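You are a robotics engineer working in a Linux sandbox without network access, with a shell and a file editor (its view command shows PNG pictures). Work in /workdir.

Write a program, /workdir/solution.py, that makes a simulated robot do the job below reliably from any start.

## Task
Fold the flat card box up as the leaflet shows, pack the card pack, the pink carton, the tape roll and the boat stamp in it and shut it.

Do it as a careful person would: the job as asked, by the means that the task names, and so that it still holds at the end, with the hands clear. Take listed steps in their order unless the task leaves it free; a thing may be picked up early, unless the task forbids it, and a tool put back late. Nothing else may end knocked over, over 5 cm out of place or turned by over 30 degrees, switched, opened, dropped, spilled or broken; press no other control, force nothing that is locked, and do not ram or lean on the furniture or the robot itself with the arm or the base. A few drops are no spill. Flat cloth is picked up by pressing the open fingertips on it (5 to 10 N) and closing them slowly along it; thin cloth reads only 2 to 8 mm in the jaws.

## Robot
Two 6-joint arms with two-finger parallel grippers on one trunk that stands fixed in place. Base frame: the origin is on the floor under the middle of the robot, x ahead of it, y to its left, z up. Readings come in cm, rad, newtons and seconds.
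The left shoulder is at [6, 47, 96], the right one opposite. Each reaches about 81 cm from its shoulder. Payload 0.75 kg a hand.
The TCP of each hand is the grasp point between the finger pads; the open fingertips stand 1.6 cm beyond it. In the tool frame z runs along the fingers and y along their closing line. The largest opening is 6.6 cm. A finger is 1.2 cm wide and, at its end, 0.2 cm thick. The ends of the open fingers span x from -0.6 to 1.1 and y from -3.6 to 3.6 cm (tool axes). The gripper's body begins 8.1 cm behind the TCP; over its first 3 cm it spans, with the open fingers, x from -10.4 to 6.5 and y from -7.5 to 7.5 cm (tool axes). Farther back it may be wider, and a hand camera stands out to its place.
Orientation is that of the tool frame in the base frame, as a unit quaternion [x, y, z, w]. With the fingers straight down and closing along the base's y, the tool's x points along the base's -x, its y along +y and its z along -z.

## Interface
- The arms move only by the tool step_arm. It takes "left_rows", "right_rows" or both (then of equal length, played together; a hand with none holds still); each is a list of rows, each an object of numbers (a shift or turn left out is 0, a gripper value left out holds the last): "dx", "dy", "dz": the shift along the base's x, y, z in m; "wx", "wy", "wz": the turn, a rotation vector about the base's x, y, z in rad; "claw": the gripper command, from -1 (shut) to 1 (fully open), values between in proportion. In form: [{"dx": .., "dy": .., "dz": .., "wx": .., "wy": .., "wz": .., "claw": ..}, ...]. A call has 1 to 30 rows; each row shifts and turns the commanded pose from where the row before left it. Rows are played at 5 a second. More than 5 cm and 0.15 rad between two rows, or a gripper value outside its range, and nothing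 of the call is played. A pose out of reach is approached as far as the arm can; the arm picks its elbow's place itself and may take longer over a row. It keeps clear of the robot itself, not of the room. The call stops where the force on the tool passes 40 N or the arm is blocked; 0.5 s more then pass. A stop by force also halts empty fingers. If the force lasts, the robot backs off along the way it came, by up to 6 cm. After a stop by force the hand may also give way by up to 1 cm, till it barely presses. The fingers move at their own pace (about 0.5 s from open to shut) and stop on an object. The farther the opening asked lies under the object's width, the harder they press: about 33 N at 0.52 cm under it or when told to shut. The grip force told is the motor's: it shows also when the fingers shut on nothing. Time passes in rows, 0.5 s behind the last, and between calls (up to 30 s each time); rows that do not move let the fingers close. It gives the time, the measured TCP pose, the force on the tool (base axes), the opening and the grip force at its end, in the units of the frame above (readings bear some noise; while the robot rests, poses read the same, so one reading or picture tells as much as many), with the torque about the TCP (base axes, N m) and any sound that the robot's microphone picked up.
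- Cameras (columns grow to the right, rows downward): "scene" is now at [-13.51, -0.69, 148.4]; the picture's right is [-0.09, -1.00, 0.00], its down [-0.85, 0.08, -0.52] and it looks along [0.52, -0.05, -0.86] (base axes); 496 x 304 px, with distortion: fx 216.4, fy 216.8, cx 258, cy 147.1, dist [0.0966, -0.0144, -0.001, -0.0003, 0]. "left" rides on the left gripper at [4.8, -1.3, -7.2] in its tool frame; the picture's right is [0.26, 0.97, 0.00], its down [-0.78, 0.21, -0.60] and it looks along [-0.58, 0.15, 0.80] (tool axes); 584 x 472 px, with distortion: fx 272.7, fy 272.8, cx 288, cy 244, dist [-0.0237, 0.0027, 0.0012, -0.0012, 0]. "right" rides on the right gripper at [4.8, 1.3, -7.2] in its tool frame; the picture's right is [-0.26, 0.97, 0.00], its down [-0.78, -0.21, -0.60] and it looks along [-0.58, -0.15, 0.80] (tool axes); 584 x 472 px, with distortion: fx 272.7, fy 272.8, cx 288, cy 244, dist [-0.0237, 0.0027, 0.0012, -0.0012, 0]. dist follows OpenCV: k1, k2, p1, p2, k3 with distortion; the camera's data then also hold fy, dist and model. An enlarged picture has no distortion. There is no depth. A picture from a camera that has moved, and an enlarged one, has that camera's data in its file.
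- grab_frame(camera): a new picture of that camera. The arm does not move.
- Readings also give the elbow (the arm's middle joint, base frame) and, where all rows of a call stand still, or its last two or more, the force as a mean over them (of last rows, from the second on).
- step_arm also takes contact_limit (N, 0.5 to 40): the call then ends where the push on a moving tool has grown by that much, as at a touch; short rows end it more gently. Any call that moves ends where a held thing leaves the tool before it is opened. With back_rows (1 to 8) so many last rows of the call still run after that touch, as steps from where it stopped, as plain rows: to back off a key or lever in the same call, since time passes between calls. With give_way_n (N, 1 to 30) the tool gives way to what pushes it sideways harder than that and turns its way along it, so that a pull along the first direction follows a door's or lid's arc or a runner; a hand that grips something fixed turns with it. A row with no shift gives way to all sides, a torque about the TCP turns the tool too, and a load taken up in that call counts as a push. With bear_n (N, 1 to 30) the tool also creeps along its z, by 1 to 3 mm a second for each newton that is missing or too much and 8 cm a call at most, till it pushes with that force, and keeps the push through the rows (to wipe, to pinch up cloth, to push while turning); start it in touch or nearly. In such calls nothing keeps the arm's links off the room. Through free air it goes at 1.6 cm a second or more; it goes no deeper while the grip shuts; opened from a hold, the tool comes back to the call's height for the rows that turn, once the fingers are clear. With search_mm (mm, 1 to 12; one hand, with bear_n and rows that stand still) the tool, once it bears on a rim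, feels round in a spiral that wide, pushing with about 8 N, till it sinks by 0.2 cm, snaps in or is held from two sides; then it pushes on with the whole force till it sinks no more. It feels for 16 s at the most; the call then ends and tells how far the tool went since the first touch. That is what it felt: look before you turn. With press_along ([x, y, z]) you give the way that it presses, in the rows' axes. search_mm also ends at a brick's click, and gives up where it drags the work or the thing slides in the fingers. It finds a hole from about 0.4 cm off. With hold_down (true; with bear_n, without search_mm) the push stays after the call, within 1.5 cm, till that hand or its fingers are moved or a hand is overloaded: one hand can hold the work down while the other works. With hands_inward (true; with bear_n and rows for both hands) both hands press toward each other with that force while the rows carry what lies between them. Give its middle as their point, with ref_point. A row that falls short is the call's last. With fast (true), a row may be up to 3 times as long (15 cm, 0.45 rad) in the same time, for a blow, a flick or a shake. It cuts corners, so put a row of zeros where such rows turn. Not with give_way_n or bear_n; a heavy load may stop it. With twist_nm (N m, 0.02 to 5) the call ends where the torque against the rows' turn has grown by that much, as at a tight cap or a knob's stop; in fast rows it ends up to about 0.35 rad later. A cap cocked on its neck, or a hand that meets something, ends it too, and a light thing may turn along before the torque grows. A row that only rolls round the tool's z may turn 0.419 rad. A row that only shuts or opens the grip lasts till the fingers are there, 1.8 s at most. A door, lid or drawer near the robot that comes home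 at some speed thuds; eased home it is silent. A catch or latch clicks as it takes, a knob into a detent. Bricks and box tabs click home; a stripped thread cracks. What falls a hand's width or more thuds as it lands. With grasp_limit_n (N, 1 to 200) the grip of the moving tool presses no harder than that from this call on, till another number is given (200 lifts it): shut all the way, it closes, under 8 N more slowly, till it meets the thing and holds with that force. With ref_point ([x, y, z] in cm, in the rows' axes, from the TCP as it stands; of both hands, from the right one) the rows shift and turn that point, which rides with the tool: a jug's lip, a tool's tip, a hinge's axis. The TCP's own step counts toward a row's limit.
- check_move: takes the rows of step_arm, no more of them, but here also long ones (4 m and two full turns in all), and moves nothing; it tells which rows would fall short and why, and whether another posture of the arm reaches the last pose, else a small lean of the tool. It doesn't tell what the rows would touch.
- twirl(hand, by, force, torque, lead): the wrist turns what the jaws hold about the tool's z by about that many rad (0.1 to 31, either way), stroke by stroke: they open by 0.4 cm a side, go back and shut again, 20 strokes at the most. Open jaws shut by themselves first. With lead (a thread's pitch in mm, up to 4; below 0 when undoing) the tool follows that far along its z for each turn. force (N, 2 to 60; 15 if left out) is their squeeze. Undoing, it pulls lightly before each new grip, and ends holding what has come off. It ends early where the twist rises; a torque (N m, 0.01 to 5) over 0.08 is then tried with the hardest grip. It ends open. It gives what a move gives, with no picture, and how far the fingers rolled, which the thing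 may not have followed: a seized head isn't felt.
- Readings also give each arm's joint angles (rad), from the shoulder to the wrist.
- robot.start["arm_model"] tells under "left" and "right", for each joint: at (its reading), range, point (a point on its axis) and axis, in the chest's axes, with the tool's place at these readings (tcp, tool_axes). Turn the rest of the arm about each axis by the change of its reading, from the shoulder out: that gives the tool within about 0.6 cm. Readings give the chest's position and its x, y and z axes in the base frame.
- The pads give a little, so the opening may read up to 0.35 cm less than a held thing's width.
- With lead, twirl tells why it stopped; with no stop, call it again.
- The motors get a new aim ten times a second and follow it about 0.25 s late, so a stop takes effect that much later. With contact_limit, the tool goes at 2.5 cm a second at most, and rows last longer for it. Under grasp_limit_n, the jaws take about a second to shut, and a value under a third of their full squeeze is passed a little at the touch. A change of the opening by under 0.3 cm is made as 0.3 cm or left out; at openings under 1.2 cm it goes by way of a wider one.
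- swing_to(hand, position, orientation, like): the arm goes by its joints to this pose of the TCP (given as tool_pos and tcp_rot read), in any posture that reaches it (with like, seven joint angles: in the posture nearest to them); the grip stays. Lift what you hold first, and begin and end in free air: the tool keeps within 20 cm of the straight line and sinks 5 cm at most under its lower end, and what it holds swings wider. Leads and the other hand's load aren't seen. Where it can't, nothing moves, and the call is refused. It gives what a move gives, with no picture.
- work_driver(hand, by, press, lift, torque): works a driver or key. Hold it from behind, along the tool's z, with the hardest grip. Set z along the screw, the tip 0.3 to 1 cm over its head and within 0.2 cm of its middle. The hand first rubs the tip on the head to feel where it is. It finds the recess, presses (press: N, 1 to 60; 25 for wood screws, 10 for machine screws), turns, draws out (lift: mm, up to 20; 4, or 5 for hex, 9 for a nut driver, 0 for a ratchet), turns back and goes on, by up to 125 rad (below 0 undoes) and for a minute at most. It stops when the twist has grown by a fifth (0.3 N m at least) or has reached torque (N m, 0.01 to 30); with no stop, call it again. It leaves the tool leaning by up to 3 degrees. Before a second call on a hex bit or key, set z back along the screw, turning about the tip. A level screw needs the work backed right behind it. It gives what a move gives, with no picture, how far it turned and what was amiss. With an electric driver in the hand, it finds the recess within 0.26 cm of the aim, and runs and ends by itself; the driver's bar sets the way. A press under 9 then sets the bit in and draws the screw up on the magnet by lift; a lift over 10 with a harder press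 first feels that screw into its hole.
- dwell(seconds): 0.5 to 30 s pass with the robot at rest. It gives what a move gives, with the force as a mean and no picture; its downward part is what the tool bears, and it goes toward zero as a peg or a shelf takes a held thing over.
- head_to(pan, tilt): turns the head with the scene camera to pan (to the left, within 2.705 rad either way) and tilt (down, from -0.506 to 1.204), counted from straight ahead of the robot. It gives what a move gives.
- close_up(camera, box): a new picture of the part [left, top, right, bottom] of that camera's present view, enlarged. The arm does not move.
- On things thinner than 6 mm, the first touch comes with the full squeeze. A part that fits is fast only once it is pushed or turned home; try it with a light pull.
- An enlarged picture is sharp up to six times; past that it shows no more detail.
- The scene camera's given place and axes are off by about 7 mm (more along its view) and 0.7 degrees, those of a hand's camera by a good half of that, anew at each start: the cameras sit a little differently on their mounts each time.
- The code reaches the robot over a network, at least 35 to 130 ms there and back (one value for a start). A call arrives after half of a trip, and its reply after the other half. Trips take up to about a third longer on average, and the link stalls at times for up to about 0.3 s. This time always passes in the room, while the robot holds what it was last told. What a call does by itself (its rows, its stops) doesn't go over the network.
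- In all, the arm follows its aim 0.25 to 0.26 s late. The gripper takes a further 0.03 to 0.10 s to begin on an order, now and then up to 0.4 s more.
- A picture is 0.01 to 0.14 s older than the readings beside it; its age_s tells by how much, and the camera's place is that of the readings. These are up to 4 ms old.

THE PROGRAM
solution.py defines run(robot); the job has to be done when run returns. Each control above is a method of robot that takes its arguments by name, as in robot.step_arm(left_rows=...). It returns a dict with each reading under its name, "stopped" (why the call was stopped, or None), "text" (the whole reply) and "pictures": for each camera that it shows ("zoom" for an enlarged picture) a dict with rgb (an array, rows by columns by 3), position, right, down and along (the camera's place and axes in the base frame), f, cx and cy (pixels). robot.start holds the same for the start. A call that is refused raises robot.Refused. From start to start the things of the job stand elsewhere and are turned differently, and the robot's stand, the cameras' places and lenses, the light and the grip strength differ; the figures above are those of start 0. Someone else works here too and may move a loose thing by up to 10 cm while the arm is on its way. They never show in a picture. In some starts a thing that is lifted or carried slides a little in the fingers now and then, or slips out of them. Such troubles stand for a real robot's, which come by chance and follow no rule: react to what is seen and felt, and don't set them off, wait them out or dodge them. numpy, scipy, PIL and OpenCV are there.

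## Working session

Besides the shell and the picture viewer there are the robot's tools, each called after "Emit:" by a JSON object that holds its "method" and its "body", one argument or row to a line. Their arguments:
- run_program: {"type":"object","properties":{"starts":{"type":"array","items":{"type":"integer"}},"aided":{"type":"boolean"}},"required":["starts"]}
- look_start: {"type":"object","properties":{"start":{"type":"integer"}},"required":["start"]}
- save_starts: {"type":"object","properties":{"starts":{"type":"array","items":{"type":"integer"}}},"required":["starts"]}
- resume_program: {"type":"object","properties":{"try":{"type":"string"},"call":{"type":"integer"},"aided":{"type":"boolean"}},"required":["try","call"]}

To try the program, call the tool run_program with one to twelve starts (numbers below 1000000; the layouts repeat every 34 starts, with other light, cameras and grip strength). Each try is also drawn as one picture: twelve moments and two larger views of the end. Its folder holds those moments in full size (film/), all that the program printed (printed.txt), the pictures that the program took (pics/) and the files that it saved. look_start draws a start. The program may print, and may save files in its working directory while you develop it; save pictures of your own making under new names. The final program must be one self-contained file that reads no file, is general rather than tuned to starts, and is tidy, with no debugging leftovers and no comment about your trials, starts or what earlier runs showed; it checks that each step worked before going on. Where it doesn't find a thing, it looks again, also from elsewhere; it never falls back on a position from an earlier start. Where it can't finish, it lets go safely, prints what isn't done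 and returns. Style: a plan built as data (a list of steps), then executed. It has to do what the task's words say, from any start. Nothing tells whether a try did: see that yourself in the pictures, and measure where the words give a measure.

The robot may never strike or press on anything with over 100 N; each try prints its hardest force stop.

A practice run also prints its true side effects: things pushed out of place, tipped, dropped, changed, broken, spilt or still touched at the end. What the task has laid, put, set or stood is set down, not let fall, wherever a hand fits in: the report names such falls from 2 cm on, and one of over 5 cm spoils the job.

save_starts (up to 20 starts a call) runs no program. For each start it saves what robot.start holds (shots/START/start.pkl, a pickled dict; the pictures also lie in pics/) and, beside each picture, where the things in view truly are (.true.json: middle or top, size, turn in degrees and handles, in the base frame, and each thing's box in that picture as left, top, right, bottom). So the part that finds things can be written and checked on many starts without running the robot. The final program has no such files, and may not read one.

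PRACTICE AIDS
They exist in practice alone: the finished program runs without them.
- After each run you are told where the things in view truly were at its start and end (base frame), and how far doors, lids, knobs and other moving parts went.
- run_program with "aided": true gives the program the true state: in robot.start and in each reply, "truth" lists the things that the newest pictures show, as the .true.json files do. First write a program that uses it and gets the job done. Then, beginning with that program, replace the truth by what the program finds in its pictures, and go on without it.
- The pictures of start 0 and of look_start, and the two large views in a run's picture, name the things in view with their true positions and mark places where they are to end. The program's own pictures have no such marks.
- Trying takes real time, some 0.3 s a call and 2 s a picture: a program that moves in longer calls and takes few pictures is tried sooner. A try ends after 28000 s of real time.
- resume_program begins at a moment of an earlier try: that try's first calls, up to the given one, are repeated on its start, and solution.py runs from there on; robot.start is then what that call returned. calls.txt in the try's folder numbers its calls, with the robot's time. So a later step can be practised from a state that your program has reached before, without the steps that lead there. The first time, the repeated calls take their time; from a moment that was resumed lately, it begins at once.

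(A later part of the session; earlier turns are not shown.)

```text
truly, parts that move: flat card box left side turns from 90 (shut) to 0 (open) degrees: 0 at the start, -0.1 to 150.7 on the way, 89.5 at the end; flat card box front wall turns from 90 (shut) to 0 (open) degrees: -0 at the start, -2.5 to 91.5 on the way, 89.4 at the end; flat card box back wall turns from 90 (shut) to 0 (open) degrees: -0 at the start, -0 to 90.6 on the way, 87 at the end; flat card box left front ear turns from 90 (shut) to 0 (open) degrees: -0 at the start, -41.7 to 172 on the way, 89.5 at the end; flat card box left back ear turns from 90 (shut) to 0 (open) degrees: 0 at the start, -41.7 to 172 on the way, 89.3 at the end; flat card box wall top turns from 90 (shut) to 0 (open) degrees: -0 at the start, -1.5 to 95.5 on the way, 81.2 at the end; flat card box inner wall turns from 90 (shut) to 0 (open) degrees: 0 at the start, -1.5 to 108.3 on the way, 97.7 at the end; flat card box right side turns from 90 (shut) to 0 (open) degrees: 0 at the start, 0 to 155.3 on the way, 89.5 at the end
Letting go: the right hand was stopped.
Letting go: the left hand finds no free way.
The box is folded, packed and shut.

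start 7: the program ran to its end; ended at 2088 s after 1076 calls; force stops 1, the hardest at 40 N; side effects: none; picture: runs/074_start7/film.png
truly, at the start (base frame, cm): flat card box middle [33.6, 13.1, 74.1], turned -50.0 degrees; card pack middle [57.0, -3.7, 75.7], turned -38.0 degrees; flat card box inside top [33.8, 13.2, 74.3], turned -50.0 degrees; pink carton middle [63.7, -9.8, 75.7], turned -49.0 degrees; tape roll middle [50.3, -10.4, 75.7], turned 138.0 degrees; boat stamp middle [56.5, -16.1, 75.7], turned -32.0 degrees; flat card box front wall middle [26.8, 7.5, 74.1], turned to -0.0 degrees (shut 90.0, open 0.0); flat card box back wall middle [40.5, 18.7, 74.1], turned to -0.0 degrees (shut 90.0, open 0.0); flat card box left side middle [26.8, 21.5, 74.1], turned to 0.0 degrees (shut 90.0, open 0.0); flat card box wall top middle [24.9, 5.9, 74.1], turned to -0.0 degrees (shut 90.0, open 0.0); flat card box right side middle [40.5, 4.8, 74.1], turned to 0.0 degrees (shut 90.0, open 0.0); flat card box right front ear middle [33.5, -1.0, 74.1], turned to -0.0 degrees (shut 90.0, open 0.0); flat card box inner wall middle [23.0, 4.4, 74.1], turned to 0.0 degrees (shut 90.0, open 0.0); flat card box left front ear middle [19.8, 15.7, 74.1], turned to -0.0 degrees (shut 90.0, open 0.0); flat card box left back ear middle [33.5, 27.0, 74.1], turned to 0.0 degrees (shut 90.0, open 0.0); flat card box right back ear middle [47.3, 10.4, 74.1], turned to 0.0 degrees (shut 90.0, open 0.0)
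truly, at the end (base frame, cm): flat card box middle [33.1, -0.7, 74.1], turned -10.0 degrees; flat card box inside top [33.1, -0.5, 74.3], turned -10.0 degrees; flat card box wall top middle [31.9, -6.9, 78.5], turned to 81.6 degrees (shut 90.0, open 0.0); flat card box front wall middle [31.9, -7.3, 76.3], turned to 89.4 degrees (shut 90.0, open 0.0); flat card box inner wall middle [32.0, -6.6, 76.4], turned to 97.3 degrees (shut 90.0, open 0.0); flat card box lid flap middle [32.1, -6.1, 76.1], turned to 84.2 degrees (shut 90.0, open 0.0); striped hand towel middle [29.0, 66.1, 75.7], its own corners [[32.5, 55.5, 74.3], [21.1, 64.1, 74.1], [29.4, 71.5, 79.1], [36.8, 68.2, 74.1]], 36% lying open; flat card box back wall middle [34.3, 6.0, 76.3], turned to 87.4 degrees (shut 90.0, open 0.0); flat card box lid middle [33.2, 0.0, 78.2], turned to 95.4 degrees (shut 90.0, open 0.0); card box leaflet middle [63.5, 44.4, 87.3], turned -35.0 degrees; flat card box right side middle [41.6, -2.2, 76.3], turned to 89.8 degrees (shut 90.0, open 0.0); flat card box right lid wing middle [41.1, -1.6, 76.6], turned to 96.5 degrees (shut 90.0, open 0.0); flat card box left side middle [24.6, 0.9, 76.3], turned to 91.7 degrees (shut 90.0, open 0.0); flat card box left lid wing middle [25.3, 1.3, 76.6], turned to 96.4 degrees (shut 90.0, open 0.0); goods board middle [55.9, -9.7, 74.4], turned -33.0 degrees
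truly, parts that move: flat card box front wall turns from 90 (shut) to 0 (open) degrees: -0 at the start, -1.7 to 91.4 on the way, 89.4 at the end; flat card box back wall turns from 90 (shut) to 0 (open) degrees: -0 at the start, -0 to 90.7 on the way, 87.4 at the end; flat card box left side turns from 90 (shut) to 0 (open) degrees: 0 at the start, -0.1 to 150.7 on the way, 91.7 at the end; flat card box wall top turns from 90 (shut) to 0 (open) degrees: -0 at the start, -1.1 to 94.9 on the way, 81.6 at the end; flat card box right side turns from 90 (shut) to 0 (open) degrees: 0 at the start, 0 to 155.8 on the way, 89.8 at the end; flat card box right front ear turns from 90 (shut) to 0 (open) degrees: -0 at the start, -58.7 to 172 on the way, 89.5 at the end; flat card box inner wall turns from 90 (shut) to 0 (open) degrees: 0 at the start, -1.2 to 109.4 on the way, 97.3 at the end; flat card box left front ear turns from 90 (shut) to 0 (open) degrees: -0 at the start, -42 to 172 on the way, 89.6 at the end
Letting go: the right hand was stopped.
Letting go: the left hand finds no free way.
The box is folded, packed and shut.

start 8: the program ran to its end; ended at 2371 s after 1227 calls; force stops 2, the hardest at 48 N; side effects: none; picture: runs/074_start8/film.png
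truly, at the start (base frame, cm): flat card box middle [36.8, 10.5, 74.1], turned -38.0 degrees; card pack middle [58.7, -2.2, 75.7], turned -54.0 degrees; flat card box inside top [36.9, 10.6, 74.3], turned -38.0 degrees; pink carton middle [63.5, -9.8, 75.7], turned -65.0 degrees; tape roll middle [50.4, -6.8, 75.7], turned 122.0 degrees; boat stamp middle [54.9, -14.0, 75.7], turned -48.0 degrees; flat card box left side middle [28.2, 17.1, 74.1], turned to 0.0 degrees (shut 90.0, open 0.0); flat card box front wall middle [31.3, 3.5, 74.1], turned to -0.0 degrees (shut 90.0, open 0.0); flat card box back wall middle [42.2, 17.4, 74.1], turned to -0.0 degrees (shut 90.0, open 0.0); flat card box left front ear middle [22.7, 10.0, 74.1], turned to -0.0 degrees (shut 90.0, open 0.0); flat card box right front ear middle [39.7, -3.3, 74.1], turned to -0.0 degrees (shut 90.0, open 0.0); flat card box left back ear middle [33.6, 24.0, 74.1], turned to 0.0 degrees (shut 90.0, open 0.0); flat card box wall top middle [29.8, 1.5, 74.1], turned to -0.0 degrees (shut 90.0, open 0.0); flat card box inner wall middle [28.3, -0.4, 74.1], turned to 0.0 degrees (shut 90.0, open 0.0); goods board middle [56.3, -7.8, 74.4], turned -58.0 degrees; flat card box right side middle [45.3, 3.8, 74.1], turned to 0.0 degrees (shut 90.0, open 0.0)
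truly, at the end (base frame, cm): flat card box middle [34.7, -0.2, 74.1], turned -14.0 degrees; flat card box wall top middle [33.1, -6.3, 78.5], turned to 82.4 degrees (shut 90.0, open 0.0); flat card box front wall middle [33.0, -6.7, 76.3], turned to 89.4 degrees (shut 90.0, open 0.0); flat card box inner wall middle [33.2, -6.0, 76.4], turned to 96.6 degrees (shut 90.0, open 0.0); flat card box lid flap middle [33.3, -5.5, 76.8], turned to 86.9 degrees (shut 90.0, open 0.0); flat card box left front ear middle [27.4, -4.8, 76.3], turned to 89.5 degrees (shut 90.0, open 0.0); striped hand towel middle [29.0, 66.1, 75.7], its own corners [[32.5, 55.5, 74.3], [21.1, 64.1, 74.1], [29.4, 71.5, 79.1], [36.8, 68.2, 74.1]], 36% lying open; flat card box back wall middle [36.4, 6.4, 76.3], turned to 87.1 degrees (shut 90.0, open 0.0); flat card box lid middle [34.9, 0.5, 78.5], turned to 92.5 degrees (shut 90.0, open 0.0); card box leaflet middle [68.0, 40.6, 87.3], turned -42.0 degrees; flat card box right side middle [43.1, -2.3, 76.3], turned to 89.6 degrees (shut 90.0, open 0.0); flat card box right lid wing middle [42.6, -1.8, 76.9], turned to 94.1 degrees (shut 90.0, open 0.0); flat card box left lid wing middle [27.0, 2.2, 76.9], turned to 93.8 degrees (shut 90.0, open 0.0); flat card box left side middle [26.3, 2.0, 76.3], turned to 89.6 degrees (shut 90.0, open 0.0); goods board middle [56.0, -7.1, 74.4], turned -48.0 degrees
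truly, parts that move: flat card box left side turns from 90 (shut) to 0 (open) degrees: 0 at the start, 0 to 153.5 on the way, 89.6 at the end; flat card box front wall turns from 90 (shut) to 0 (open) degrees: -0 at the start, -1.1 to 91.3 on the way, 89.4 at the end; flat card box back wall turns from 90 (shut) to 0 (open) degrees: -0 at the start, -0 to 90.7 on the way, 87.1 at the end; flat card box left front ear turns from 90 (shut) to 0 (open) degrees: -0 at the start, -51.9 to 172 on the way, 89.5 at the end; flat card box right front ear turns from 90 (shut) to 0 (open) degrees: -0 at the start, -52.4 to 172 on the way, 89.5 at the end; flat card box left back ear turns from 90 (shut) to 0 (open) degrees: 0 at the start, -51.9 to 172 on the way, 89.2 at the end; flat card box wall top turns from 90 (shut) to 0 (open) degrees: -0 at the start, -1.5 to 97.8 on the way, 82.4 at the end; flat card box inner wall turns from 90 (shut) to 0 (open) degrees: 0 at the start, -1.5 to 108.4 on the way, 96.6 at the end
Letting go: the right hand was stopped.
Letting go: there is no room for the hands.
Letting go: the left hand finds no free way.
Letting go: the hands were stopped.
The box is folded, packed and shut.

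start 11: the program ran to its end; ended at 1857 s after 887 calls; force stops 2, the hardest at 46 N; side effects: none; picture: runs/074_start11/film.png
truly, at the start (base frame, cm): flat card box middle [35.0, 13.1, 74.1], turned -50.0 degrees; card pack middle [57.0, -2.3, 75.7], turned -39.0 degrees; flat card box inside top [35.1, 13.2, 74.3], turned -50.0 degrees; pink carton middle [63.5, -8.5, 75.7], turned -50.0 degrees; tape roll middle [50.1, -8.9, 75.7], turned 137.0 degrees; boat stamp middle [56.3, -14.7, 75.7], turned -33.0 degrees; flat card box front wall middle [28.3, 7.4, 74.1], turned to -0.0 degrees (shut 90.0, open 0.0); flat card box wall top middle [26.3, 5.8, 74.1], turned to -0.0 degrees (shut 90.0, open 0.0); flat card box right side middle [42.0, 4.8, 74.1], turned to 0.0 degrees (shut 90.0, open 0.0); flat card box back wall middle [41.8, 18.8, 74.1], turned to -0.0 degrees (shut 90.0, open 0.0); flat card box left side middle [28.1, 21.4, 74.1], turned to 0.0 degrees (shut 90.0, open 0.0); flat card box inner wall middle [24.5, 4.2, 74.1], turned to 0.0 degrees (shut 90.0, open 0.0); flat card box right front ear middle [35.0, -1.0, 74.1], turned to -0.0 degrees (shut 90.0, open 0.0); flat card box left front ear middle [21.2, 15.5, 74.1], turned to -0.0 degrees (shut 90.0, open 0.0); flat card box right back ear middle [48.7, 10.4, 74.1], turned to 0.0 degrees (shut 90.0, open 0.0); flat card box left back ear middle [34.8, 27.0, 74.1], turned to 0.0 degrees (shut 90.0, open 0.0)
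truly, at the end (base frame, cm): flat card box middle [39.5, -2.4, 74.8], turned -33.0 degrees; card pack middle [57.7, -2.9, 75.7], turned -41.0 degrees; flat card box inside top [39.5, -2.2, 74.9], turned -33.0 degrees; pink carton middle [64.1, -9.2, 75.7], turned -51.0 degrees; tape roll middle [50.7, -9.3, 75.7], turned 135.0 degrees; boat stamp middle [56.7, -15.3, 75.7], turned -35.0 degrees; flat card box left lid wing middle [40.8, 17.5, 74.2], turned to 1.1 degrees (shut 90.0, open 0.0); flat card box wall top middle [34.4, -9.8, 79.1], turned to 34.1 degrees (shut 90.0, open 0.0); flat card box inner wall middle [35.5, -8.0, 80.1], turned to 70.6 degrees (shut 90.0, open 0.0); flat card box right front ear middle [41.1, -11.0, 77.8], turned to 87.9 degrees (shut 90.0, open 0.0); flat card box front wall middle [35.1, -8.9, 77.0], turned to 55.0 degrees (shut 90.0, open 0.0); flat card box left back ear middle [37.3, 6.6, 76.8], turned to 93.4 degrees (shut 90.0, open 0.0); flat card box left front ear middle [30.6, -4.1, 77.5], turned to 87.7 degrees (shut 90.0, open 0.0); flat card box lid flap middle [53.2, 18.5, 74.5], turned to 0.2 degrees (shut 90.0, open 0.0); flat card box lid middle [48.9, 11.9, 74.5], turned to -0.2 degrees (shut 90.0, open 0.0); card box leaflet middle [63.8, 44.0, 87.3], turned -47.0 degrees
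truly, parts that move: flat card box front wall turns from 90 (shut) to 0 (open) degrees: -0 at the start, -3.6 to 95.6 on the way, 55 at the end; flat card box wall top turns from 90 (shut) to 0 (open) degrees: -0 at the start, -1.5 to 75.9 on the way, 34.1 at the end; flat card box right side turns from 90 (shut) to 0 (open) degrees: 0 at the start, 0 to 153.8 on the way, 82.1 at the end; flat card box back wall turns from 90 (shut) to 0 (open) degrees: -0 at the start, -0.1 to 10.6 on the way, 3.3 at the end; flat card box left side turns from 90 (shut) to 0 (open) degrees: 0 at the start, 0 to 150.6 on the way, 79.8 at the end; flat card box inner wall turns from 90 (shut) to 0 (open) degrees: 0 at the start, -1.5 to 122 on the way, 70.6 at the end; flat card box right front ear turns from 90 (shut) to 0 (open) degrees: -0 at the start, -52.2 to 172.1 on the way, 87.9 at the end; flat card box left front ear turns from 90 (shut) to 0 (open) degrees: -0 at the start, -41.1 to 172.1 on the way, 87.7 at the end
Letting go: the left hand was stopped.
Letting go: the right hand was stopped.
Letting go: the left hand finds no free way.
Stopped: it has failed again and again. Not done: roll the front wall and lock its tabs; raise the back wall; bend the left lid wing; bend the right lid wing; crease the left lid wing; crease the right lid wing; bend the lid flap; draw the board with the goods nearer; pack the card pack; pack the pink carton; pack the tape roll; pack the boat stamp; put the board back; shut the lid; press the lid home

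start 12: the program ran to its end; ended at 2165 s after 1158 calls; force stops 1, the hardest at 40 N; side effects: none; picture: runs/074_start12/film.png
truly, at the start (base frame, cm): flat card box middle [36.7, 11.8, 74.1], turned -21.0 degrees; card pack middle [57.0, -3.8, 75.7], turned -40.0 degrees; flat card box inside top [36.7, 12.0, 74.3], turned -21.0 degrees; pink carton middle [63.5, -10.1, 75.7], turned -51.0 degrees; tape roll middle [50.0, -10.3, 75.7], turned 136.0 degrees; boat stamp middle [56.1, -16.2, 75.7], turned -34.0 degrees; flat card box front wall middle [33.5, 3.6, 74.1], turned to -0.0 degrees (shut 90.0, open 0.0); flat card box left side middle [26.6, 15.8, 74.1], turned to 0.0 degrees (shut 90.0, open 0.0); flat card box wall top middle [32.6, 1.3, 74.1], turned to -0.0 degrees (shut 90.0, open 0.0); flat card box left front ear middle [23.3, 7.3, 74.1], turned to -0.0 degrees (shut 90.0, open 0.0); flat card box back wall middle [39.9, 20.1, 74.1], turned to -0.0 degrees (shut 90.0, open 0.0); flat card box inner wall middle [31.7, -1.0, 74.1], turned to 0.0 degrees (shut 90.0, open 0.0); flat card box left back ear middle [29.8, 23.9, 74.1], turned to 0.0 degrees (shut 90.0, open 0.0); flat card box right side middle [46.8, 7.9, 74.1], turned to 0.0 degrees (shut 90.0, open 0.0); flat card box right front ear middle [43.5, -0.5, 74.1], turned to -0.0 degrees (shut 90.0, open 0.0); flat card box right back ear middle [49.9, 16.1, 74.1], turned to 0.0 degrees (shut 90.0, open 0.0)
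truly, at the end (base frame, cm): flat card box middle [33.3, 0.3, 74.1], turned -10.0 degrees; flat card box inside top [33.3, 0.4, 74.3], turned -10.0 degrees; flat card box wall top middle [32.2, -6.0, 78.5], turned to 76.7 degrees (shut 90.0, open 0.0); striped hand towel middle [29.0, 66.1, 75.7], its own corners [[32.5, 55.5, 74.3], [21.1, 64.1, 74.1], [29.4, 71.5, 79.1], [36.8, 68.2, 74.1]], 36% lying open; flat card box front wall middle [32.1, -6.3, 76.3], turned to 89.5 degrees (shut 90.0, open 0.0); flat card box inner wall middle [32.2, -5.6, 76.5], turned to 102.1 degrees (shut 90.0, open 0.0); flat card box lid flap middle [32.3, -5.2, 76.6], turned to 86.2 degrees (shut 90.0, open 0.0); flat card box back wall middle [34.5, 6.9, 76.3], turned to 87.1 degrees (shut 90.0, open 0.0); flat card box left front ear middle [26.3, -4.9, 76.3], turned to 89.6 degrees (shut 90.0, open 0.0); card box leaflet middle [65.6, 44.1, 87.3], turned -43.0 degrees; flat card box left lid wing middle [25.5, 2.1, 76.8], turned to 96.4 degrees (shut 90.0, open 0.0); flat card box lid middle [33.4, 1.0, 78.4], turned to 93.3 degrees (shut 90.0, open 0.0); flat card box left side middle [24.7, 1.8, 76.3], turned to 89.5 degrees (shut 90.0, open 0.0); flat card box right side middle [41.8, -1.3, 76.3], turned to 89.5 degrees (shut 90.0, open 0.0); flat card box right lid wing middle [41.3, -0.7, 76.8], turned to 95.9 degrees (shut 90.0, open 0.0); goods board middle [55.9, -9.9, 74.4], turned -48.0 degrees
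truly, parts that move: flat card box front wall turns from 90 (shut) to 0 (open) degrees: -0 at the start, -2.4 to 95.6 on the way, 89.5 at the end; flat card box left side turns from 90 (shut) to 0 (open) degrees: 0 at the start, -0.1 to 153.2 on the way, 89.5 at the end; flat card box wall top turns from 90 (shut) to 0 (open) degrees: -0 at the start, -1.5 to 80.7 on the way, 76.7 at the end; flat card box left front ear turns from 90 (shut) to 0 (open) degrees: -0 at the start, -50.5 to 172.1 on the way, 89.6 at the end; flat card box back wall turns from 90 (shut) to 0 (open) degrees: -0 at the start, -0 to 90.6 on the way, 87.1 at the end; flat card box inner wall turns from 90 (shut) to 0 (open) degrees: 0 at the start, -1.5 to 110.2 on the way, 102.1 at the end; flat card box left back ear turns from 90 (shut) to 0 (open) degrees: 0 at the start, -50.5 to 172 on the way, 89.3 at the end; flat card box right side turns from 90 (shut) to 0 (open) degrees: 0 at the start, 0 to 152.8 on the way, 89.5 at the end
Letting go: the right hand was stopped.
Letting go: the left hand finds no free way.
Letting go: the right hand was stopped.
The box is folded, packed and shut.

start 13: the program ran to its end; ended at 1955 s after 998 calls; force stops 0; side effects: none; picture: runs/074_start13/film.png
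truly, at the start (base frame, cm): flat card box middle [36.5, 12.7, 74.1], turned -48.0 degrees; card pack middle [59.6, -3.9, 75.7], turned -53.0 degrees; flat card box inside top [36.6, 12.8, 74.3], turned -48.0 degrees; pink carton middle [64.5, -11.4, 75.7], turned -64.0 degrees; tape roll middle [51.4, -8.7, 75.7], turned 123.0 degrees; boat stamp middle [56.0, -15.8, 75.7], turned -47.0 degrees; flat card box front wall middle [29.9, 6.8, 74.1], turned to -0.0 degrees (shut 90.0, open 0.0); flat card box wall top middle [28.1, 5.2, 74.1], turned to -0.0 degrees (shut 90.0, open 0.0); flat card box inner wall middle [26.3, 3.5, 74.1], turned to 0.0 degrees (shut 90.0, open 0.0); flat card box left front ear middle [22.6, 14.7, 74.1], turned to -0.0 degrees (shut 90.0, open 0.0); flat card box left side middle [29.3, 20.8, 74.1], turned to 0.0 degrees (shut 90.0, open 0.0); flat card box right front ear middle [37.0, -1.3, 74.1], turned to -0.0 degrees (shut 90.0, open 0.0); flat card box right side middle [43.7, 4.7, 74.1], turned to 0.0 degrees (shut 90.0, open 0.0); flat card box back wall middle [43.1, 18.6, 74.1], turned to -0.0 degrees (shut 90.0, open 0.0); flat card box left back ear middle [35.8, 26.6, 74.1], turned to 0.0 degrees (shut 90.0, open 0.0); flat card box right back ear middle [50.2, 10.6, 74.1], turned to 0.0 degrees (shut 90.0, open 0.0)
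truly, at the end (base frame, cm): flat card box middle [34.3, 1.8, 74.1], turned -8.0 degrees; flat card box wall top middle [33.4, -4.5, 78.5], turned to 82.5 degrees (shut 90.0, open 0.0); flat card box front wall middle [33.4, -4.8, 76.3], turned to 89.3 degrees (shut 90.0, open 0.0); flat card box left front ear middle [27.5, -3.6, 76.4], turned to 89.5 degrees (shut 90.0, open 0.0); flat card box lid flap middle [33.5, -3.6, 77.3], turned to 88.4 degrees (shut 90.0, open 0.0); flat card box inner wall middle [33.5, -4.1, 76.4], turned to 96.5 degrees (shut 90.0, open 0.0); flat card box back wall middle [35.2, 8.6, 76.3], turned to 86.8 degrees (shut 90.0, open 0.0); striped hand towel middle [29.0, 66.1, 75.7], its own corners [[32.5, 55.5, 74.3], [21.1, 64.1, 74.1], [29.4, 71.5, 79.1], [36.8, 68.2, 74.1]], 36% lying open; card box leaflet middle [63.9, 41.7, 87.3], turned -42.0 degrees; flat card box lid middle [34.4, 2.6, 78.7], turned to 90.4 degrees (shut 90.0, open 0.0); flat card box left lid wing middle [26.4, 3.3, 77.2], turned to 96.1 degrees (shut 90.0, open 0.0); flat card box left side middle [25.6, 3.0, 76.3], turned to 88.7 degrees (shut 90.0, open 0.0); flat card box right side middle [42.9, 0.7, 76.3], turned to 88.7 degrees (shut 90.0, open 0.0); goods board middle [57.3, -9.1, 74.4], turned -52.0 degrees
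truly, parts that move: flat card box front wall turns from 90 (shut) to 0 (open) degrees: -0 at the start, -0.8 to 91.2 on the way, 89.3 at the end; flat card box wall top turns from 90 (shut) to 0 (open) degrees: -0 at the start, -0.9 to 96.5 on the way, 82.5 at the end; flat card box inner wall turns from 90 (shut) to 0 (open) degrees: 0 at the start, -1.1 to 109.8 on the way, 96.5 at the end; flat card box left front ear turns from 90 (shut) to 0 (open) degrees: -0 at the start, -36.1 to 172 on the way, 89.5 at the end; flat card box left side turns from 90 (shut) to 0 (open) degrees: 0 at the start, -0.1 to 149.2 on the way, 88.7 at the end; flat card box right front ear turns from 90 (shut) to 0 (open) degrees: -0 at the start, -48.2 to 172 on the way, 89.5 at the end; flat card box right side turns from 90 (shut) to 0 (open) degrees: 0 at the start, 0 to 152.5 on the way, 88.7 at the end; flat card box back wall turns from 90 (shut) to 0 (open) degrees: -0 at the start, -0 to 90.6 on the way, 86.8 at the end
Letting go: the left hand finds no free way.
The box is folded, packed and shut.

start 14: the program ran to its end; ended at 1641 s after 780 calls; force stops 2, the hardest at 40 N; side effects: none; picture: runs/074_start14/film.png
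truly, at the start (base frame, cm): flat card box middle [36.7, 11.2, 74.1], turned -45.0 degrees; card pack middle [58.5, -1.2, 75.7], turned -49.0 degrees; flat card box inside top [36.8, 11.3, 74.3], turned -45.0 degrees; pink carton middle [63.8, -8.4, 75.7], turned -60.0 degrees; tape roll middle [50.6, -6.4, 75.7], turned 127.0 degrees; boat stamp middle [55.6, -13.3, 75.7], turned -43.0 degrees; flat card box right front ear middle [38.0, -2.9, 74.1], turned to -0.0 degrees (shut 90.0, open 0.0); flat card box left side middle [29.1, 18.8, 74.1], turned to 0.0 degrees (shut 90.0, open 0.0); flat card box left front ear middle [22.7, 12.4, 74.1], turned to -0.0 degrees (shut 90.0, open 0.0); goods board middle [56.6, -7.0, 74.4], turned -53.0 degrees; flat card box left back ear middle [35.2, 25.0, 74.1], turned to 0.0 degrees (shut 90.0, open 0.0); flat card box inner wall middle [27.0, 1.4, 74.1], turned to 0.0 degrees (shut 90.0, open 0.0); flat card box front wall middle [30.5, 4.9, 74.1], turned to -0.0 degrees (shut 90.0, open 0.0); flat card box back wall middle [42.9, 17.4, 74.1], turned to -0.0 degrees (shut 90.0, open 0.0); flat card box right side middle [44.4, 3.5, 74.1], turned to 0.0 degrees (shut 90.0, open 0.0); flat card box wall top middle [28.7, 3.1, 74.1], turned to -0.0 degrees (shut 90.0, open 0.0)
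truly, at the end (base frame, cm): flat card box middle [38.5, -0.6, 74.1], turned -33.0 degrees; card pack middle [63.7, -2.0, 75.7], turned -53.0 degrees; flat card box inside top [38.6, -0.4, 74.3], turned -33.0 degrees; pink carton middle [68.6, -9.6, 75.7], turned -64.0 degrees; tape roll middle [55.5, -6.7, 75.7], turned 123.0 degrees; boat stamp middle [60.1, -13.9, 75.7], turned -47.0 degrees; flat card box left lid wing middle [39.9, 19.3, 74.6], turned to 1.0 degrees (shut 90.0, open 0.0); flat card box wall top middle [35.0, -5.9, 78.5], turned to 89.9 degrees (shut 90.0, open 0.0); flat card box front wall middle [34.8, -6.2, 76.3], turned to 89.3 degrees (shut 90.0, open 0.0); flat card box inner wall middle [35.2, -5.6, 76.3], turned to 89.2 degrees (shut 90.0, open 0.0); flat card box left back ear middle [36.7, 8.1, 76.3], turned to 91.9 degrees (shut 90.0, open 0.0); flat card box lid flap middle [52.2, 20.3, 74.8], turned to 0.3 degrees (shut 90.0, open 0.0); flat card box lid middle [47.9, 13.7, 74.6], turned to -1.2 degrees (shut 90.0, open 0.0); striped hand towel middle [29.0, 66.1, 75.7], its own corners [[32.5, 55.5, 74.3], [21.1, 64.1, 74.1], [29.4, 71.5, 79.1], [36.8, 68.2, 74.1]], 36% lying open; flat card box left side middle [31.3, 4.2, 76.3], turned to 89.2 degrees (shut 90.0, open 0.0); flat card box right side middle [45.8, -5.3, 76.3], turned to 89.2 degrees (shut 90.0, open 0.0)
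truly, parts that move: flat card box right front ear turns from 90 (shut) to 0 (open) degrees: -0 at the start, -44.1 to 172 on the way, 89.5 at the end; flat card box left side turns from 90 (shut) to 0 (open) degrees: 0 at the start, -0.1 to 152.5 on the way, 89.2 at the end; flat card box left front ear turns from 90 (shut) to 0 (open) degrees: -0 at the start, -48 to 172 on the way, 89.5 at the end; flat card box left back ear turns from 90 (shut) to 0 (open) degrees: 0 at the start, -48 to 172 on the way, 91.9 at the end; flat card box inner wall turns from 90 (shut) to 0 (open) degrees: 0 at the start, -9.9 to 108.5 on the way, 89.2 at the end; flat card box front wall turns from 90 (shut) to 0 (open) degrees: -0 at the start, -2.4 to 95.1 on the way, 89.3 at the end; flat card box back wall turns from 90 (shut) to 0 (open) degrees: -0 at the start, -0 to 9.8 on the way, 3 at the end; flat card box right side turns from 90 (shut) to 0 (open) degrees: 0 at the start, 0 to 151.5 on the way, 89.2 at the end
Letting go: the right hand was stopped.
Letting go: the right hand was stopped.
Letting go: the right hand was stopped.
Stopped: it has failed again and again. Not done: roll the front wall and lock its tabs; raise the back wall; bend the left lid wing; bend the right lid wing; crease the left lid wing; crease the right lid wing; bend the lid flap; draw the board with the goods nearer; pack the card pack; pack the pink carton; pack the tape roll; pack the boat stamp; put the board back; shut the lid; press the lid home

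start 15: the program ran to its end; ended at 2081 s after 1093 calls; force stops 1, the hardest at 41 N; side effects: none; picture: runs/074_start15/film.png
truly, at the start (base frame, cm): flat card box middle [36.8, 10.8, 74.1], turned -49.0 degrees; card pack middle [55.4, -4.8, 75.7], turned -14.0 degrees; flat card box inside top [36.9, 10.9, 74.3], turned -49.0 degrees; pink carton middle [64.0, -7.5, 75.7], turned -25.0 degrees; tape roll middle [52.0, -13.7, 75.7], turned 162.0 degrees; boat stamp middle [60.1, -16.3, 75.7], turned -8.0 degrees; flat card box right front ear middle [37.0, -3.3, 74.1], turned to -0.0 degrees (shut 90.0, open 0.0); goods board middle [57.2, -10.6, 74.4], turned -18.0 degrees; flat card box front wall middle [30.1, 5.0, 74.1], turned to -0.0 degrees (shut 90.0, open 0.0); flat card box right side middle [43.9, 2.6, 74.1], turned to 0.0 degrees (shut 90.0, open 0.0); flat card box wall top middle [28.2, 3.4, 74.1], turned to -0.0 degrees (shut 90.0, open 0.0); flat card box left side middle [29.7, 19.0, 74.1], turned to 0.0 degrees (shut 90.0, open 0.0); flat card box inner wall middle [26.4, 1.8, 74.1], turned to 0.0 degrees (shut 90.0, open 0.0); flat card box left front ear middle [22.9, 13.0, 74.1], turned to -0.0 degrees (shut 90.0, open 0.0); flat card box back wall middle [43.5, 16.6, 74.1], turned to -0.0 degrees (shut 90.0, open 0.0); flat card box left back ear middle [36.4, 24.7, 74.1], turned to 0.0 degrees (shut 90.0, open 0.0)
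truly, at the end (base frame, cm): flat card box middle [34.0, 1.1, 74.1], turned -13.0 degrees; flat card box inside top [34.1, 1.3, 74.3], turned -13.0 degrees; flat card box wall top middle [32.6, -5.1, 78.5], turned to 80.8 degrees (shut 90.0, open 0.0); flat card box front wall middle [32.5, -5.4, 76.3], turned to 89.4 degrees (shut 90.0, open 0.0); flat card box inner wall middle [32.7, -4.7, 76.4], turned to 98.1 degrees (shut 90.0, open 0.0); flat card box lid flap middle [32.8, -4.3, 76.5], turned to 85.8 degrees (shut 90.0, open 0.0); flat card box left front ear middle [26.8, -3.8, 76.3], turned to 89.5 degrees (shut 90.0, open 0.0); striped hand towel middle [29.0, 66.1, 75.7], its own corners [[32.5, 55.5, 74.3], [21.1, 64.1, 74.1], [29.4, 71.5, 79.1], [36.8, 68.2, 74.1]], 36% lying open; flat card box back wall middle [35.5, 7.7, 76.3], turned to 87.2 degrees (shut 90.0, open 0.0); flat card box left lid wing middle [26.3, 3.3, 76.7], turned to 96.5 degrees (shut 90.0, open 0.0); card box leaflet middle [64.8, 42.6, 87.3], turned -36.0 degrees; flat card box left side middle [25.6, 3.0, 76.3], turned to 89.5 degrees (shut 90.0, open 0.0); flat card box lid middle [34.2, 1.8, 78.3], turned to 93.8 degrees (shut 90.0, open 0.0); flat card box right side middle [42.5, -0.8, 76.3], turned to 89.5 degrees (shut 90.0, open 0.0); flat card box right lid wing middle [41.9, -0.2, 76.7], turned to 96.7 degrees (shut 90.0, open 0.0); goods board middle [56.5, -10.6, 74.4], turned -10.0 degrees
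truly, parts that move: flat card box right front ear turns from 90 (shut) to 0 (open) degrees: -0 at the start, -53.1 to 172 on the way, 89.5 at the end; flat card box front wall turns from 90 (shut) to 0 (open) degrees: -0 at the start, -2.9 to 91.1 on the way, 89.4 at the end; flat card box right side turns from 90 (shut) to 0 (open) degrees: 0 at the start, 0 to 154 on the way, 89.5 at the end; flat card box wall top turns from 90 (shut) to 0 (open) degrees: -0 at the start, -1.5 to 94.6 on the way, 80.8 at the end; flat card box left side turns from 90 (shut) to 0 (open) degrees: 0 at the start, 0 to 151.5 on the way, 89.5 at the end; flat card box inner wall turns from 90 (shut) to 0 (open) degrees: 0 at the start, -1.5 to 108.6 on the way, 98.1 at the end; flat card box left front ear turns from 90 (shut) to 0 (open) degrees: -0 at the start, -44.8 to 172.1 on the way, 89.5 at the end; flat card box back wall turns from 90 (shut) to 0 (open) degrees: -0 at the start, -0.1 to 90.6 on the way, 87.2 at the end
Letting go: the right hand was stopped.
Letting go: the left hand finds no free way.
The box is folded, packed and shut.
```

```bash
cd /workdir; cat dev/core.py dev/box.py
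```

```text
from collections import namedtuple
from contextlib import suppress

import cv2
import numpy as np
from scipy.spatial.distance import cdist
from scipy.spatial.transform import Rotation

UP = np.array([0.0, 0.0, 1.0])
TABLE = 74.0                # height of the table top
DECK_X, DECK_Z = 17.5, 82.5  # front edge and top of the robot's own deck
TIP = 1.6                   # the fingertips stand this far beyond the TCP
OPEN = 6.6
STILL = [{"dx": 0.0}]
NOWHERE = np.array([[0.0, 0.0, 500.0]])


class Trouble(Exception):
    """A step could not be done as planned."""


def unit(v):
    v = np.asarray(v, float)
    return v / np.linalg.norm(v)


def turn(vector):
    return cv2.Rodrigues(np.asarray(vector, float))[0]


def rotvec(R):
    return Rotation.from_matrix(R).as_rotvec()


def about(axis, degrees):
    return turn(unit(axis) * np.radians(degrees))


def heading(degrees):
    return np.array([np.cos(np.radians(degrees)), np.sin(np.radians(degrees)), 0])


def wrapped(degrees, period=360):
    return (degrees + period / 2) % period - period / 2


def cross(a, b):
    return np.array([a[1] * b[2] - a[2] * b[1], a[2] * b[0] - a[0] * b[2], a[0] * b[1] - a[1] * b[0]])


def frame(z, y):
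    """Tool axes with the fingers along z and the closing line as near to y as may be."""
    z = unit(z)
    y = unit(np.asarray(y, float) - z * np.dot(y, z))
    return np.stack([cross(y, z), y, z], 1)


class Arm:
    """Closed-form kinematics, elbow up and wrist bent one way only.

    Joints: heading, upper arm's elevation, elbow bend, forearm roll, wrist bend, tool roll.
    `errors` holds the joints' offsets, then the shift and the tilt of the arm's foot.
    """
    LOW = np.array([-3.0, 0.165, 0.12, -3.0, 0.2, -3.0])
    HIGH = np.array([3.0, 2.9, 2.85, 3.0, 2.15, 3.0])
    STIFFNESS = np.array([250, 250, 280, 150, 200, 150])    # N m per rad

    def __init__(self, shoulder, lengths, errors=np.zeros(11)):
        self.upper, self.fore, self.hand = lengths
        self.offsets, self.shoulder, self.foot = errors[:6], shoulder + errors[6:9], turn(np.r_[errors[9:11], 0])

    @staticmethod
    def axes(heading, elevation):
        c, s, ce, se = np.cos(heading), np.sin(heading), np.cos(elevation), np.sin(elevation)
        return np.array([[ce * c, ce * s, se], [-s, c, 0], [-se * c, -se * s, ce]])

    def joints(self, p, R):
        _, y, z = R.T @ self.foot
        a, b, w = self.upper, self.fore, (p - self.shoulder) @ self.foot - z * self.hand
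        d, heading, slope = np.linalg.norm(w), np.arctan2(w[1], w[0]), np.arctan2(w[2], np.hypot(w[0], w[1]))
        up, down = np.arccos(np.clip([(a * a + d * d - b * b) / (2 * a * d), (b * b + d * d - a * a) / (2 * b * d)], -1, 1))
        f, s, n = self.axes(heading, slope - down)
        roll, bend = np.arctan2(z @ s, -z @ n), np.arccos(min(1.0, z @ f))
        pin = s * np.cos(roll) + n * np.sin(roll)
        return np.array([heading, slope + up, up + down, roll, bend, np.arctan2(cross(pin, y) @ z, pin @ y)]) - self.offsets

    def links(self, q):
        """Elbow, wrist, TCP and tool axes."""
        q = q + self.offsets
        elbow = self.shoulder + self.upper * self.foot @ self.axes(q[0], q[1])[0]
        f, s, n = self.axes(q[0], q[1] - q[2]) @ self.foot.T
        z = np.cos(q[4]) * f + np.sin(q[4]) * (s * np.sin(q[3]) - n * np.cos(q[3]))
        pin = s * np.cos(q[3]) + n * np.sin(q[3])
        y = pin * np.cos(q[5]) + cross(z, pin) * np.sin(q[5])
        wrist = elbow + self.fore * f
        return elbow, wrist, wrist + self.hand * z, np.array([cross(y, z), y, z]).T

    def pose(self, q):
        return self.links(q)[2:]

    def give(self, q, force):
        """How far (cm) the command has to lie beyond the fingertips for them to push with this force (N)."""
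        def tips(q):
            p, R = self.pose(q)
            return p + TIP * R[:, 2]
        J = np.array([(tips(q + d) - tips(q)) / 0.1 for d in np.eye(6) * 1e-3]).T
        return 100 * J @ (J.T @ force / self.STIFFNESS)

    def reined(self, pose):
        """The pose, drawn level toward the shoulder if it would stretch the arm too far."""
        p, R, width = pose
        w = p - R[:, 2] * self.hand - self.shoulder
        beyond = np.hypot(*w[:2]) - np.sqrt(max(0, (self.upper + self.fore - 1.0) ** 2 - w[2] ** 2))
        return p - max(0, beyond) * unit(w * (1, 1, 0)), R, width

    def slack(self, q):
        return min((q - self.LOW).min(), (self.HIGH - q).min())

    def balls(self, q, width):
        """Spheres (x, y, z, radius) round the gripper and forearm; the first two are the fingertips."""
        elbow, wrist, p, R = self.links(q)
        half = width / 2
        tool = np.array([(0, s * (half + y), z, r) for y, z, r in
                         ((0.3, 0.8, 0.6), (0.7, -1.2, 1.0), (1.2, -3.6, 1.6), (1.1, -6.3, 1.8)) for s in (-1, 1)]
                        + [(-0.3, y, -9.4, 2.3) for y in (-5.6, -2.8, 0, 2.8, 5.6)]
                        + [(-5, 0, -11, 2.2), (-8.3, 0, -10.6, 2.9), (5, 0, -8.3, 1.9), (6, 0, -11, 2.3),
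                           (0, 0, -13, 3), (0, 0, -17, 3)])
        tool[:, :3] = p + tool[:, :3] @ R.T
        return np.vstack([tool] + [np.r_[wrist + (elbow - wrist) * t, 3.5] for t in np.linspace(0, 1, 6)])


def between(way, step, swing):
    """Poses along straight legs through the waypoints (position, axes, opening)."""
    for (p, R, w), (goal, G, w1) in zip(way, way[1:]):
        shift, spin = goal - p, rotvec(G @ R.T)
        n = int(max(1, np.ceil(np.linalg.norm(shift) / step), np.ceil(np.linalg.norm(spin) / swing)))
        for t in np.arange(1, n + 1) / n:
            yield p + shift * t, turn(spin * t) @ R, w + (w1 - w) * t


class Hand:
    """One arm with its gripper.

    `motors` is the arm as it is read and commanded, `arm` as it truly stands.
    Commands lead the wanted pose by the joints' friction and sag, and by `push` against a resistance.
    """

    def __init__(self, bot, side, model):
        self.bot, self.side = bot, side
        points = np.vstack([model["point"][1::2], model["tcp"]]) + bot.last["chest position"]
        self.build = points[0], np.linalg.norm(np.diff(points, axis=0), axis=1)
        self.motors = self.arm = Arm(*self.build)
        self.errors = np.zeros(17)
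        self.sag = np.radians([0, 0.9, -0.5, 0, 0, 0])
        self.band = np.radians([0.15, 0.7, 0.35, 0.2, 0.25, 0.2])
        self.doubt = np.array([np.diag(np.radians([0.3, band]) ** 2) for band in (0.1, 0.25, 0.15, 0.1, 0.1, 0.1)])
        self.restart()
        self.learnt_at = self.q

    def correct(self, errors):
        """Take these errors of the arm (11) and of its camera's mount (6) into account from now on."""
        self.errors, self.arm = errors, Arm(*self.build, errors)
        self.aim = (*self.pose, self.aim[2])

    def restart(self):
        """Go on from the measured pose after a call that has moved the command by itself."""
        self.aim, self.play, self.push, self.lost = (*self.pose, self.opening), np.zeros(6), np.zeros(6), True
        self.command = self.motors.pose(self.q + self.sag)

    def resume(self):
        """Take the measured pose for the commanded one, so that the next move makes up for what is missing."""
        self.aim, self.lost = (*self.pose, self.aim[2]), True
        self.command = self.motors.pose(self.q + self.sag + self.band * self.play + self.push)

    @property
    def reading(self):
        last = self.bot.last
        return np.array(last[self.side + "_tool_pos"], float), Rotation.from_quat(last[self.side + "_tcp_rot"]).as_matrix()

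    @property
    def q(self):
        return self.motors.joints(*self.reading)

    @property
    def pose(self):
        return self.arm.pose(self.q)

    @property
    def balls(self):
        return self.arm.balls(self.q, self.opening)

    @property
    def opening(self):
        return self.bot.last[self.side + "_gripper_width"]

    @property
    def grip(self):
        return self.bot.last[self.side + "_finger_force"]

    @property
    def force(self):
        return np.array(self.bot.last[self.side + "_force"], float)

    def rows(self, poses):
        """The rows that lead through these poses; the hand takes it that they will be played."""
        q, (c, C), play, rows = self.arm.joints(*self.aim[:2]), self.command, self.play, []
        for p, R, width in poses:
            goal = self.arm.joints(p, R)
            if self.arm.slack(goal) < min(0, self.arm.slack(q)) - 0.05 or np.abs(goal - q).max() > 1.0:
                raise Trouble(f"the {self.side} arm can't get to {np.round(p)}")
            play, q = np.clip(play + (goal - q) / 0.002, -1, 1), goal
            a, A = self.motors.pose(q + self.band * play + self.sag + self.push)
            d = np.r_[(a - c) / 100, rotvec(A @ C.T)]
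            n = int(np.ceil(max(np.linalg.norm(d[:3]) / 0.049, np.linalg.norm(d[3:]) / 0.147, 1e-6)))
            row = dict(zip(("dx", "dy", "dz", "wx", "wy", "wz"), map(float, d / n)))
            rows += [dict(row, claw=float(np.clip(2 * width / OPEN - 1, -1, 1)))] * n
            c, C = a, A
        self.command, self.aim, self.play = (c, C), (p, R, width), play
        return rows

    def play_rows(self, poses, free):
        if free:
            self.push = np.zeros(6)
        rows = self.rows(poses)
        for i in range(0, len(rows), 30):
            stopped = self.bot.step({self: rows[i:i + 30]})
            if stopped:
                return stopped
        if free:
            self.learn()
        return None

    def learn(self):
        """Update sag and friction band of each joint from where a move through free air has ended."""
        q = self.q
        if self.lost or np.abs(self.motors.joints(*self.command) - q).max() > 0.1:
            self.command, self.lost = self.motors.pose(q + self.sag + self.band * self.play), False
        self.doubt[:, 0, 0] += np.radians(0.05 + 1.0 * np.abs(q - self.learnt_at).max()) ** 2
        h = np.c_[np.ones(6), self.play]
        gain = np.einsum("jab,jb->ja", self.doubt, h)
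        gain /= (gain * h).sum(1, keepdims=True) + np.radians(0.12) ** 2
        lead = self.motors.joints(*self.command) - q
        self.band = np.clip(self.band + gain[:, 1] * (lead - self.sag - self.band * self.play), 0, np.radians(1.3))
        self.sag = lead - self.band * self.play
        self.doubt -= np.einsum("ja,jb,jbc->jac", gain, h, self.doubt)
        self.aim, self.learnt_at = (*self.pose, self.aim[2]), q

    def move(self, way, step=3.0, swing=0.11, free=False):
        """Straight legs through the waypoints; returns why it was stopped, if it was."""
        return self.play_rows(between([self.aim] + list(way), step, swing), free)


class Bot:
    """The robot, and what it has found out about the room."""

    def __init__(self, robot, models):
        self.robot, self.last, self.clicks = robot, robot.start, 0
        self.hands = self.left, self.right = [Hand(self, side, models[side]) for side in ("left", "right")]
        self.wide, self.scene_shift, self.scene_turn = None, np.zeros(3), np.eye(3)
        self.inward, self.edge, self.things = UP, 0.0, NOWHERE
        self.box = self.board = self.board_home = None
        self.locked, self.packed = False, set()

    def other(self, hand):
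        return self.left if hand is self.right else self.right

    def call(self, name, **arguments):
        reply = getattr(self.robot, name)(**arguments)
        if "left_tool_pos" in reply:
            self.last = reply
        self.clicks += reply.get("text", "").count("click")
        return reply

    def step(self, rows, **options):
        """Play each hand's rows together; returns why they were cut short, if they were."""
        count = max(map(len, rows.values()))
        reply = self.call("step_arm", **{hand.side + "_rows": part + STILL * (count - len(part)) for hand, part in rows.items()}, **options)
        stopped = reply["stopped"] or next((key for key in reply if "out of reach" in key), None)
        if stopped or options:
            for hand in rows:
                hand.restart()
        return stopped


# ---------------------------------------------------------------- the card box

CARD = 0.28                 # thickness of the card
HALF_U, HALF_V, WALL = 8.65, 6.66, 4.32


def oblong(u0, u1, v0, v1):
    return [(u0, v0), (u1, v0), (u1, v1), (u0, v1)]


def blank():
    """Panels of the flat blank: parent, a point of the crease, outward direction and outline.

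    u runs along the front wall to the right, v from the front wall to the lid.
    """
    tab = [(-8.0, -15.85), (-6.35, -15.85), (-6.35, -16.15), (-2.9, -16.15), (-2.9, -15.85)]
    panels = {
        "floor": (None, (0, 0), (0, 0), oblong(-HALF_U, HALF_U, -HALF_V, HALF_V)),
        "front wall": ("floor", (0, -HALF_V), (0, -1), oblong(-8.75, 8.75, -10.96, -HALF_V)),
        "wall top": ("front wall", (0, -10.96), (0, -1), oblong(-8.3, 8.3, -11.64, -10.96)),
        "inner wall": ("wall top", (0, -11.64), (0, -1),
                       [(-8.3, -11.64)] + tab + [(-u, v) for u, v in tab[::-1]] + [(8.3, -11.64)]),
        "back wall": ("floor", (0, HALF_V), (0, 1), oblong(-HALF_U, HALF_U, HALF_V, 10.98)),
        "lid": ("back wall", (0, 10.98), (0, 1), oblong(-8.21, 8.21, 10.98, 23.25)),
        "lid flap": ("lid", (0, 23.25), (0, 1), [(-7.75, 23.25), (7.75, 23.25), (6.55, 26.7), (-6.55, 26.7)]),
    }
    right = {
        "side": ("floor", (HALF_U, 0), (1, 0), oblong(HALF_U, 12.98, -6.31, 6.31)),
        "front ear": ("side", (10.85, -6.31), (0, -1),
                      [(8.93, -6.31), (8.93, -12), (11.8, -12), (12.78, -10), (12.78, -6.31)]),
        "back ear": ("side", (10.85, 6.31), (0, 1),
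                     [(8.93, 6.31), (12.78, 6.31), (12.78, 9.4), (11.8, 11.35), (8.93, 11.35)]),
        "lid wing": ("lid", (8.21, 17.1), (1, 0), [(8.21, 11.6), (8.9, 11.8), (9.6, 12.3), (10.3, 13.05), (11.0, 14.2),
                                                   (11.7, 15.5), (11.7, 21.3), (8.21, 22.6)]),
    }
    for hand, sign in (("right", 1), ("left", -1)):
        for name, (parent, crease, out, outline) in right.items():
            panels[f"{hand} {name}"] = (f"{hand} side" if parent == "side" else parent, (sign * crease[0], crease[1]),
                                        (sign * out[0], out[1]), [(sign * u, v) for u, v in outline][::sign])
    return {name: (parent, np.r_[crease, 0.0], np.r_[out, 0.0], np.c_[outline, np.zeros(len(outline))])
            for name, (parent, crease, out, outline) in panels.items()}


PANELS = blank()
CREASES = [name for name in PANELS if name != "floor"]
# the angles that the locked front wall keeps
ROLLED = {"front wall": 89, "wall top": 84, "inner wall": 96, "right side": 89, "left side": 89, "right front ear": 89.5, "left front ear": 89.5}


def spread(outline, step):
    """Points over a panel and along its rim."""
    low, high = outline.min(0), outline.max(0)
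    grid = [(u, v) for u in np.arange(low[0] + step / 2, high[0], step) for v in np.arange(low[1] + step / 2, high[1], step)]
    inner = [(u, v, 0) for u, v in grid if cv2.pointPolygonTest(outline[:, :2].astype(np.float32), (u, v), False) > 0]
    rim = [a + (b - a) * t for a, b in zip(outline, np.roll(outline, -1, 0))
           for t in np.arange(0, 1, step / max(step, np.linalg.norm(b - a)))]
    return np.array(inner + rim)


DOTS = {name: spread(panel[3], 1.5) for name, panel in PANELS.items()}


class Box:
    """Where the floor's middle is, how its axes lie, and the angle of each crease in degrees."""

    def __init__(self, middle, axes, angles=None):
        self.middle, self.axes = np.array(middle, float), np.array(axes, float)
        self.angles = dict(dict.fromkeys(CREASES, 0.0), **(angles or {}))

    @property
    def yaw(self):
        return np.degrees(np.arctan2(self.axes[1, 0], self.axes[0, 0]))

    def folded(self, angles):
        return Box(self.middle, self.axes, dict(self.angles, **angles))

    def moved(self, middle, yaw):
        return Box(middle, about(UP, yaw), self.angles)

    def place(self, name):
        """Rotation and shift that take a panel's points from the flat blank to the room."""
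        parent, crease, out, _ = PANELS[name]
        if parent is None:
            return self.axes, self.middle
        R, t = self.place(parent)
        F = about(cross(out, UP), self.angles[name])
        return R @ F, t + R @ (crease - F @ crease)

    def point(self, name, u, v, w=0.0):
        R, t = self.place(name)
        return R @ (u, v, w) + t

    def hinge(self, name):
        """The crease's middle, the way the panel would point unfolded, and the way it folds to."""
        parent, crease, out, _ = PANELS[name]
        R, t = self.place(parent)
        return R @ crease + t, R @ out, R[:, 2]

    def dots(self, names=PANELS):
        return np.vstack([DOTS[name] @ R.T + t for name in names for R, t in [self.place(name)]])
```

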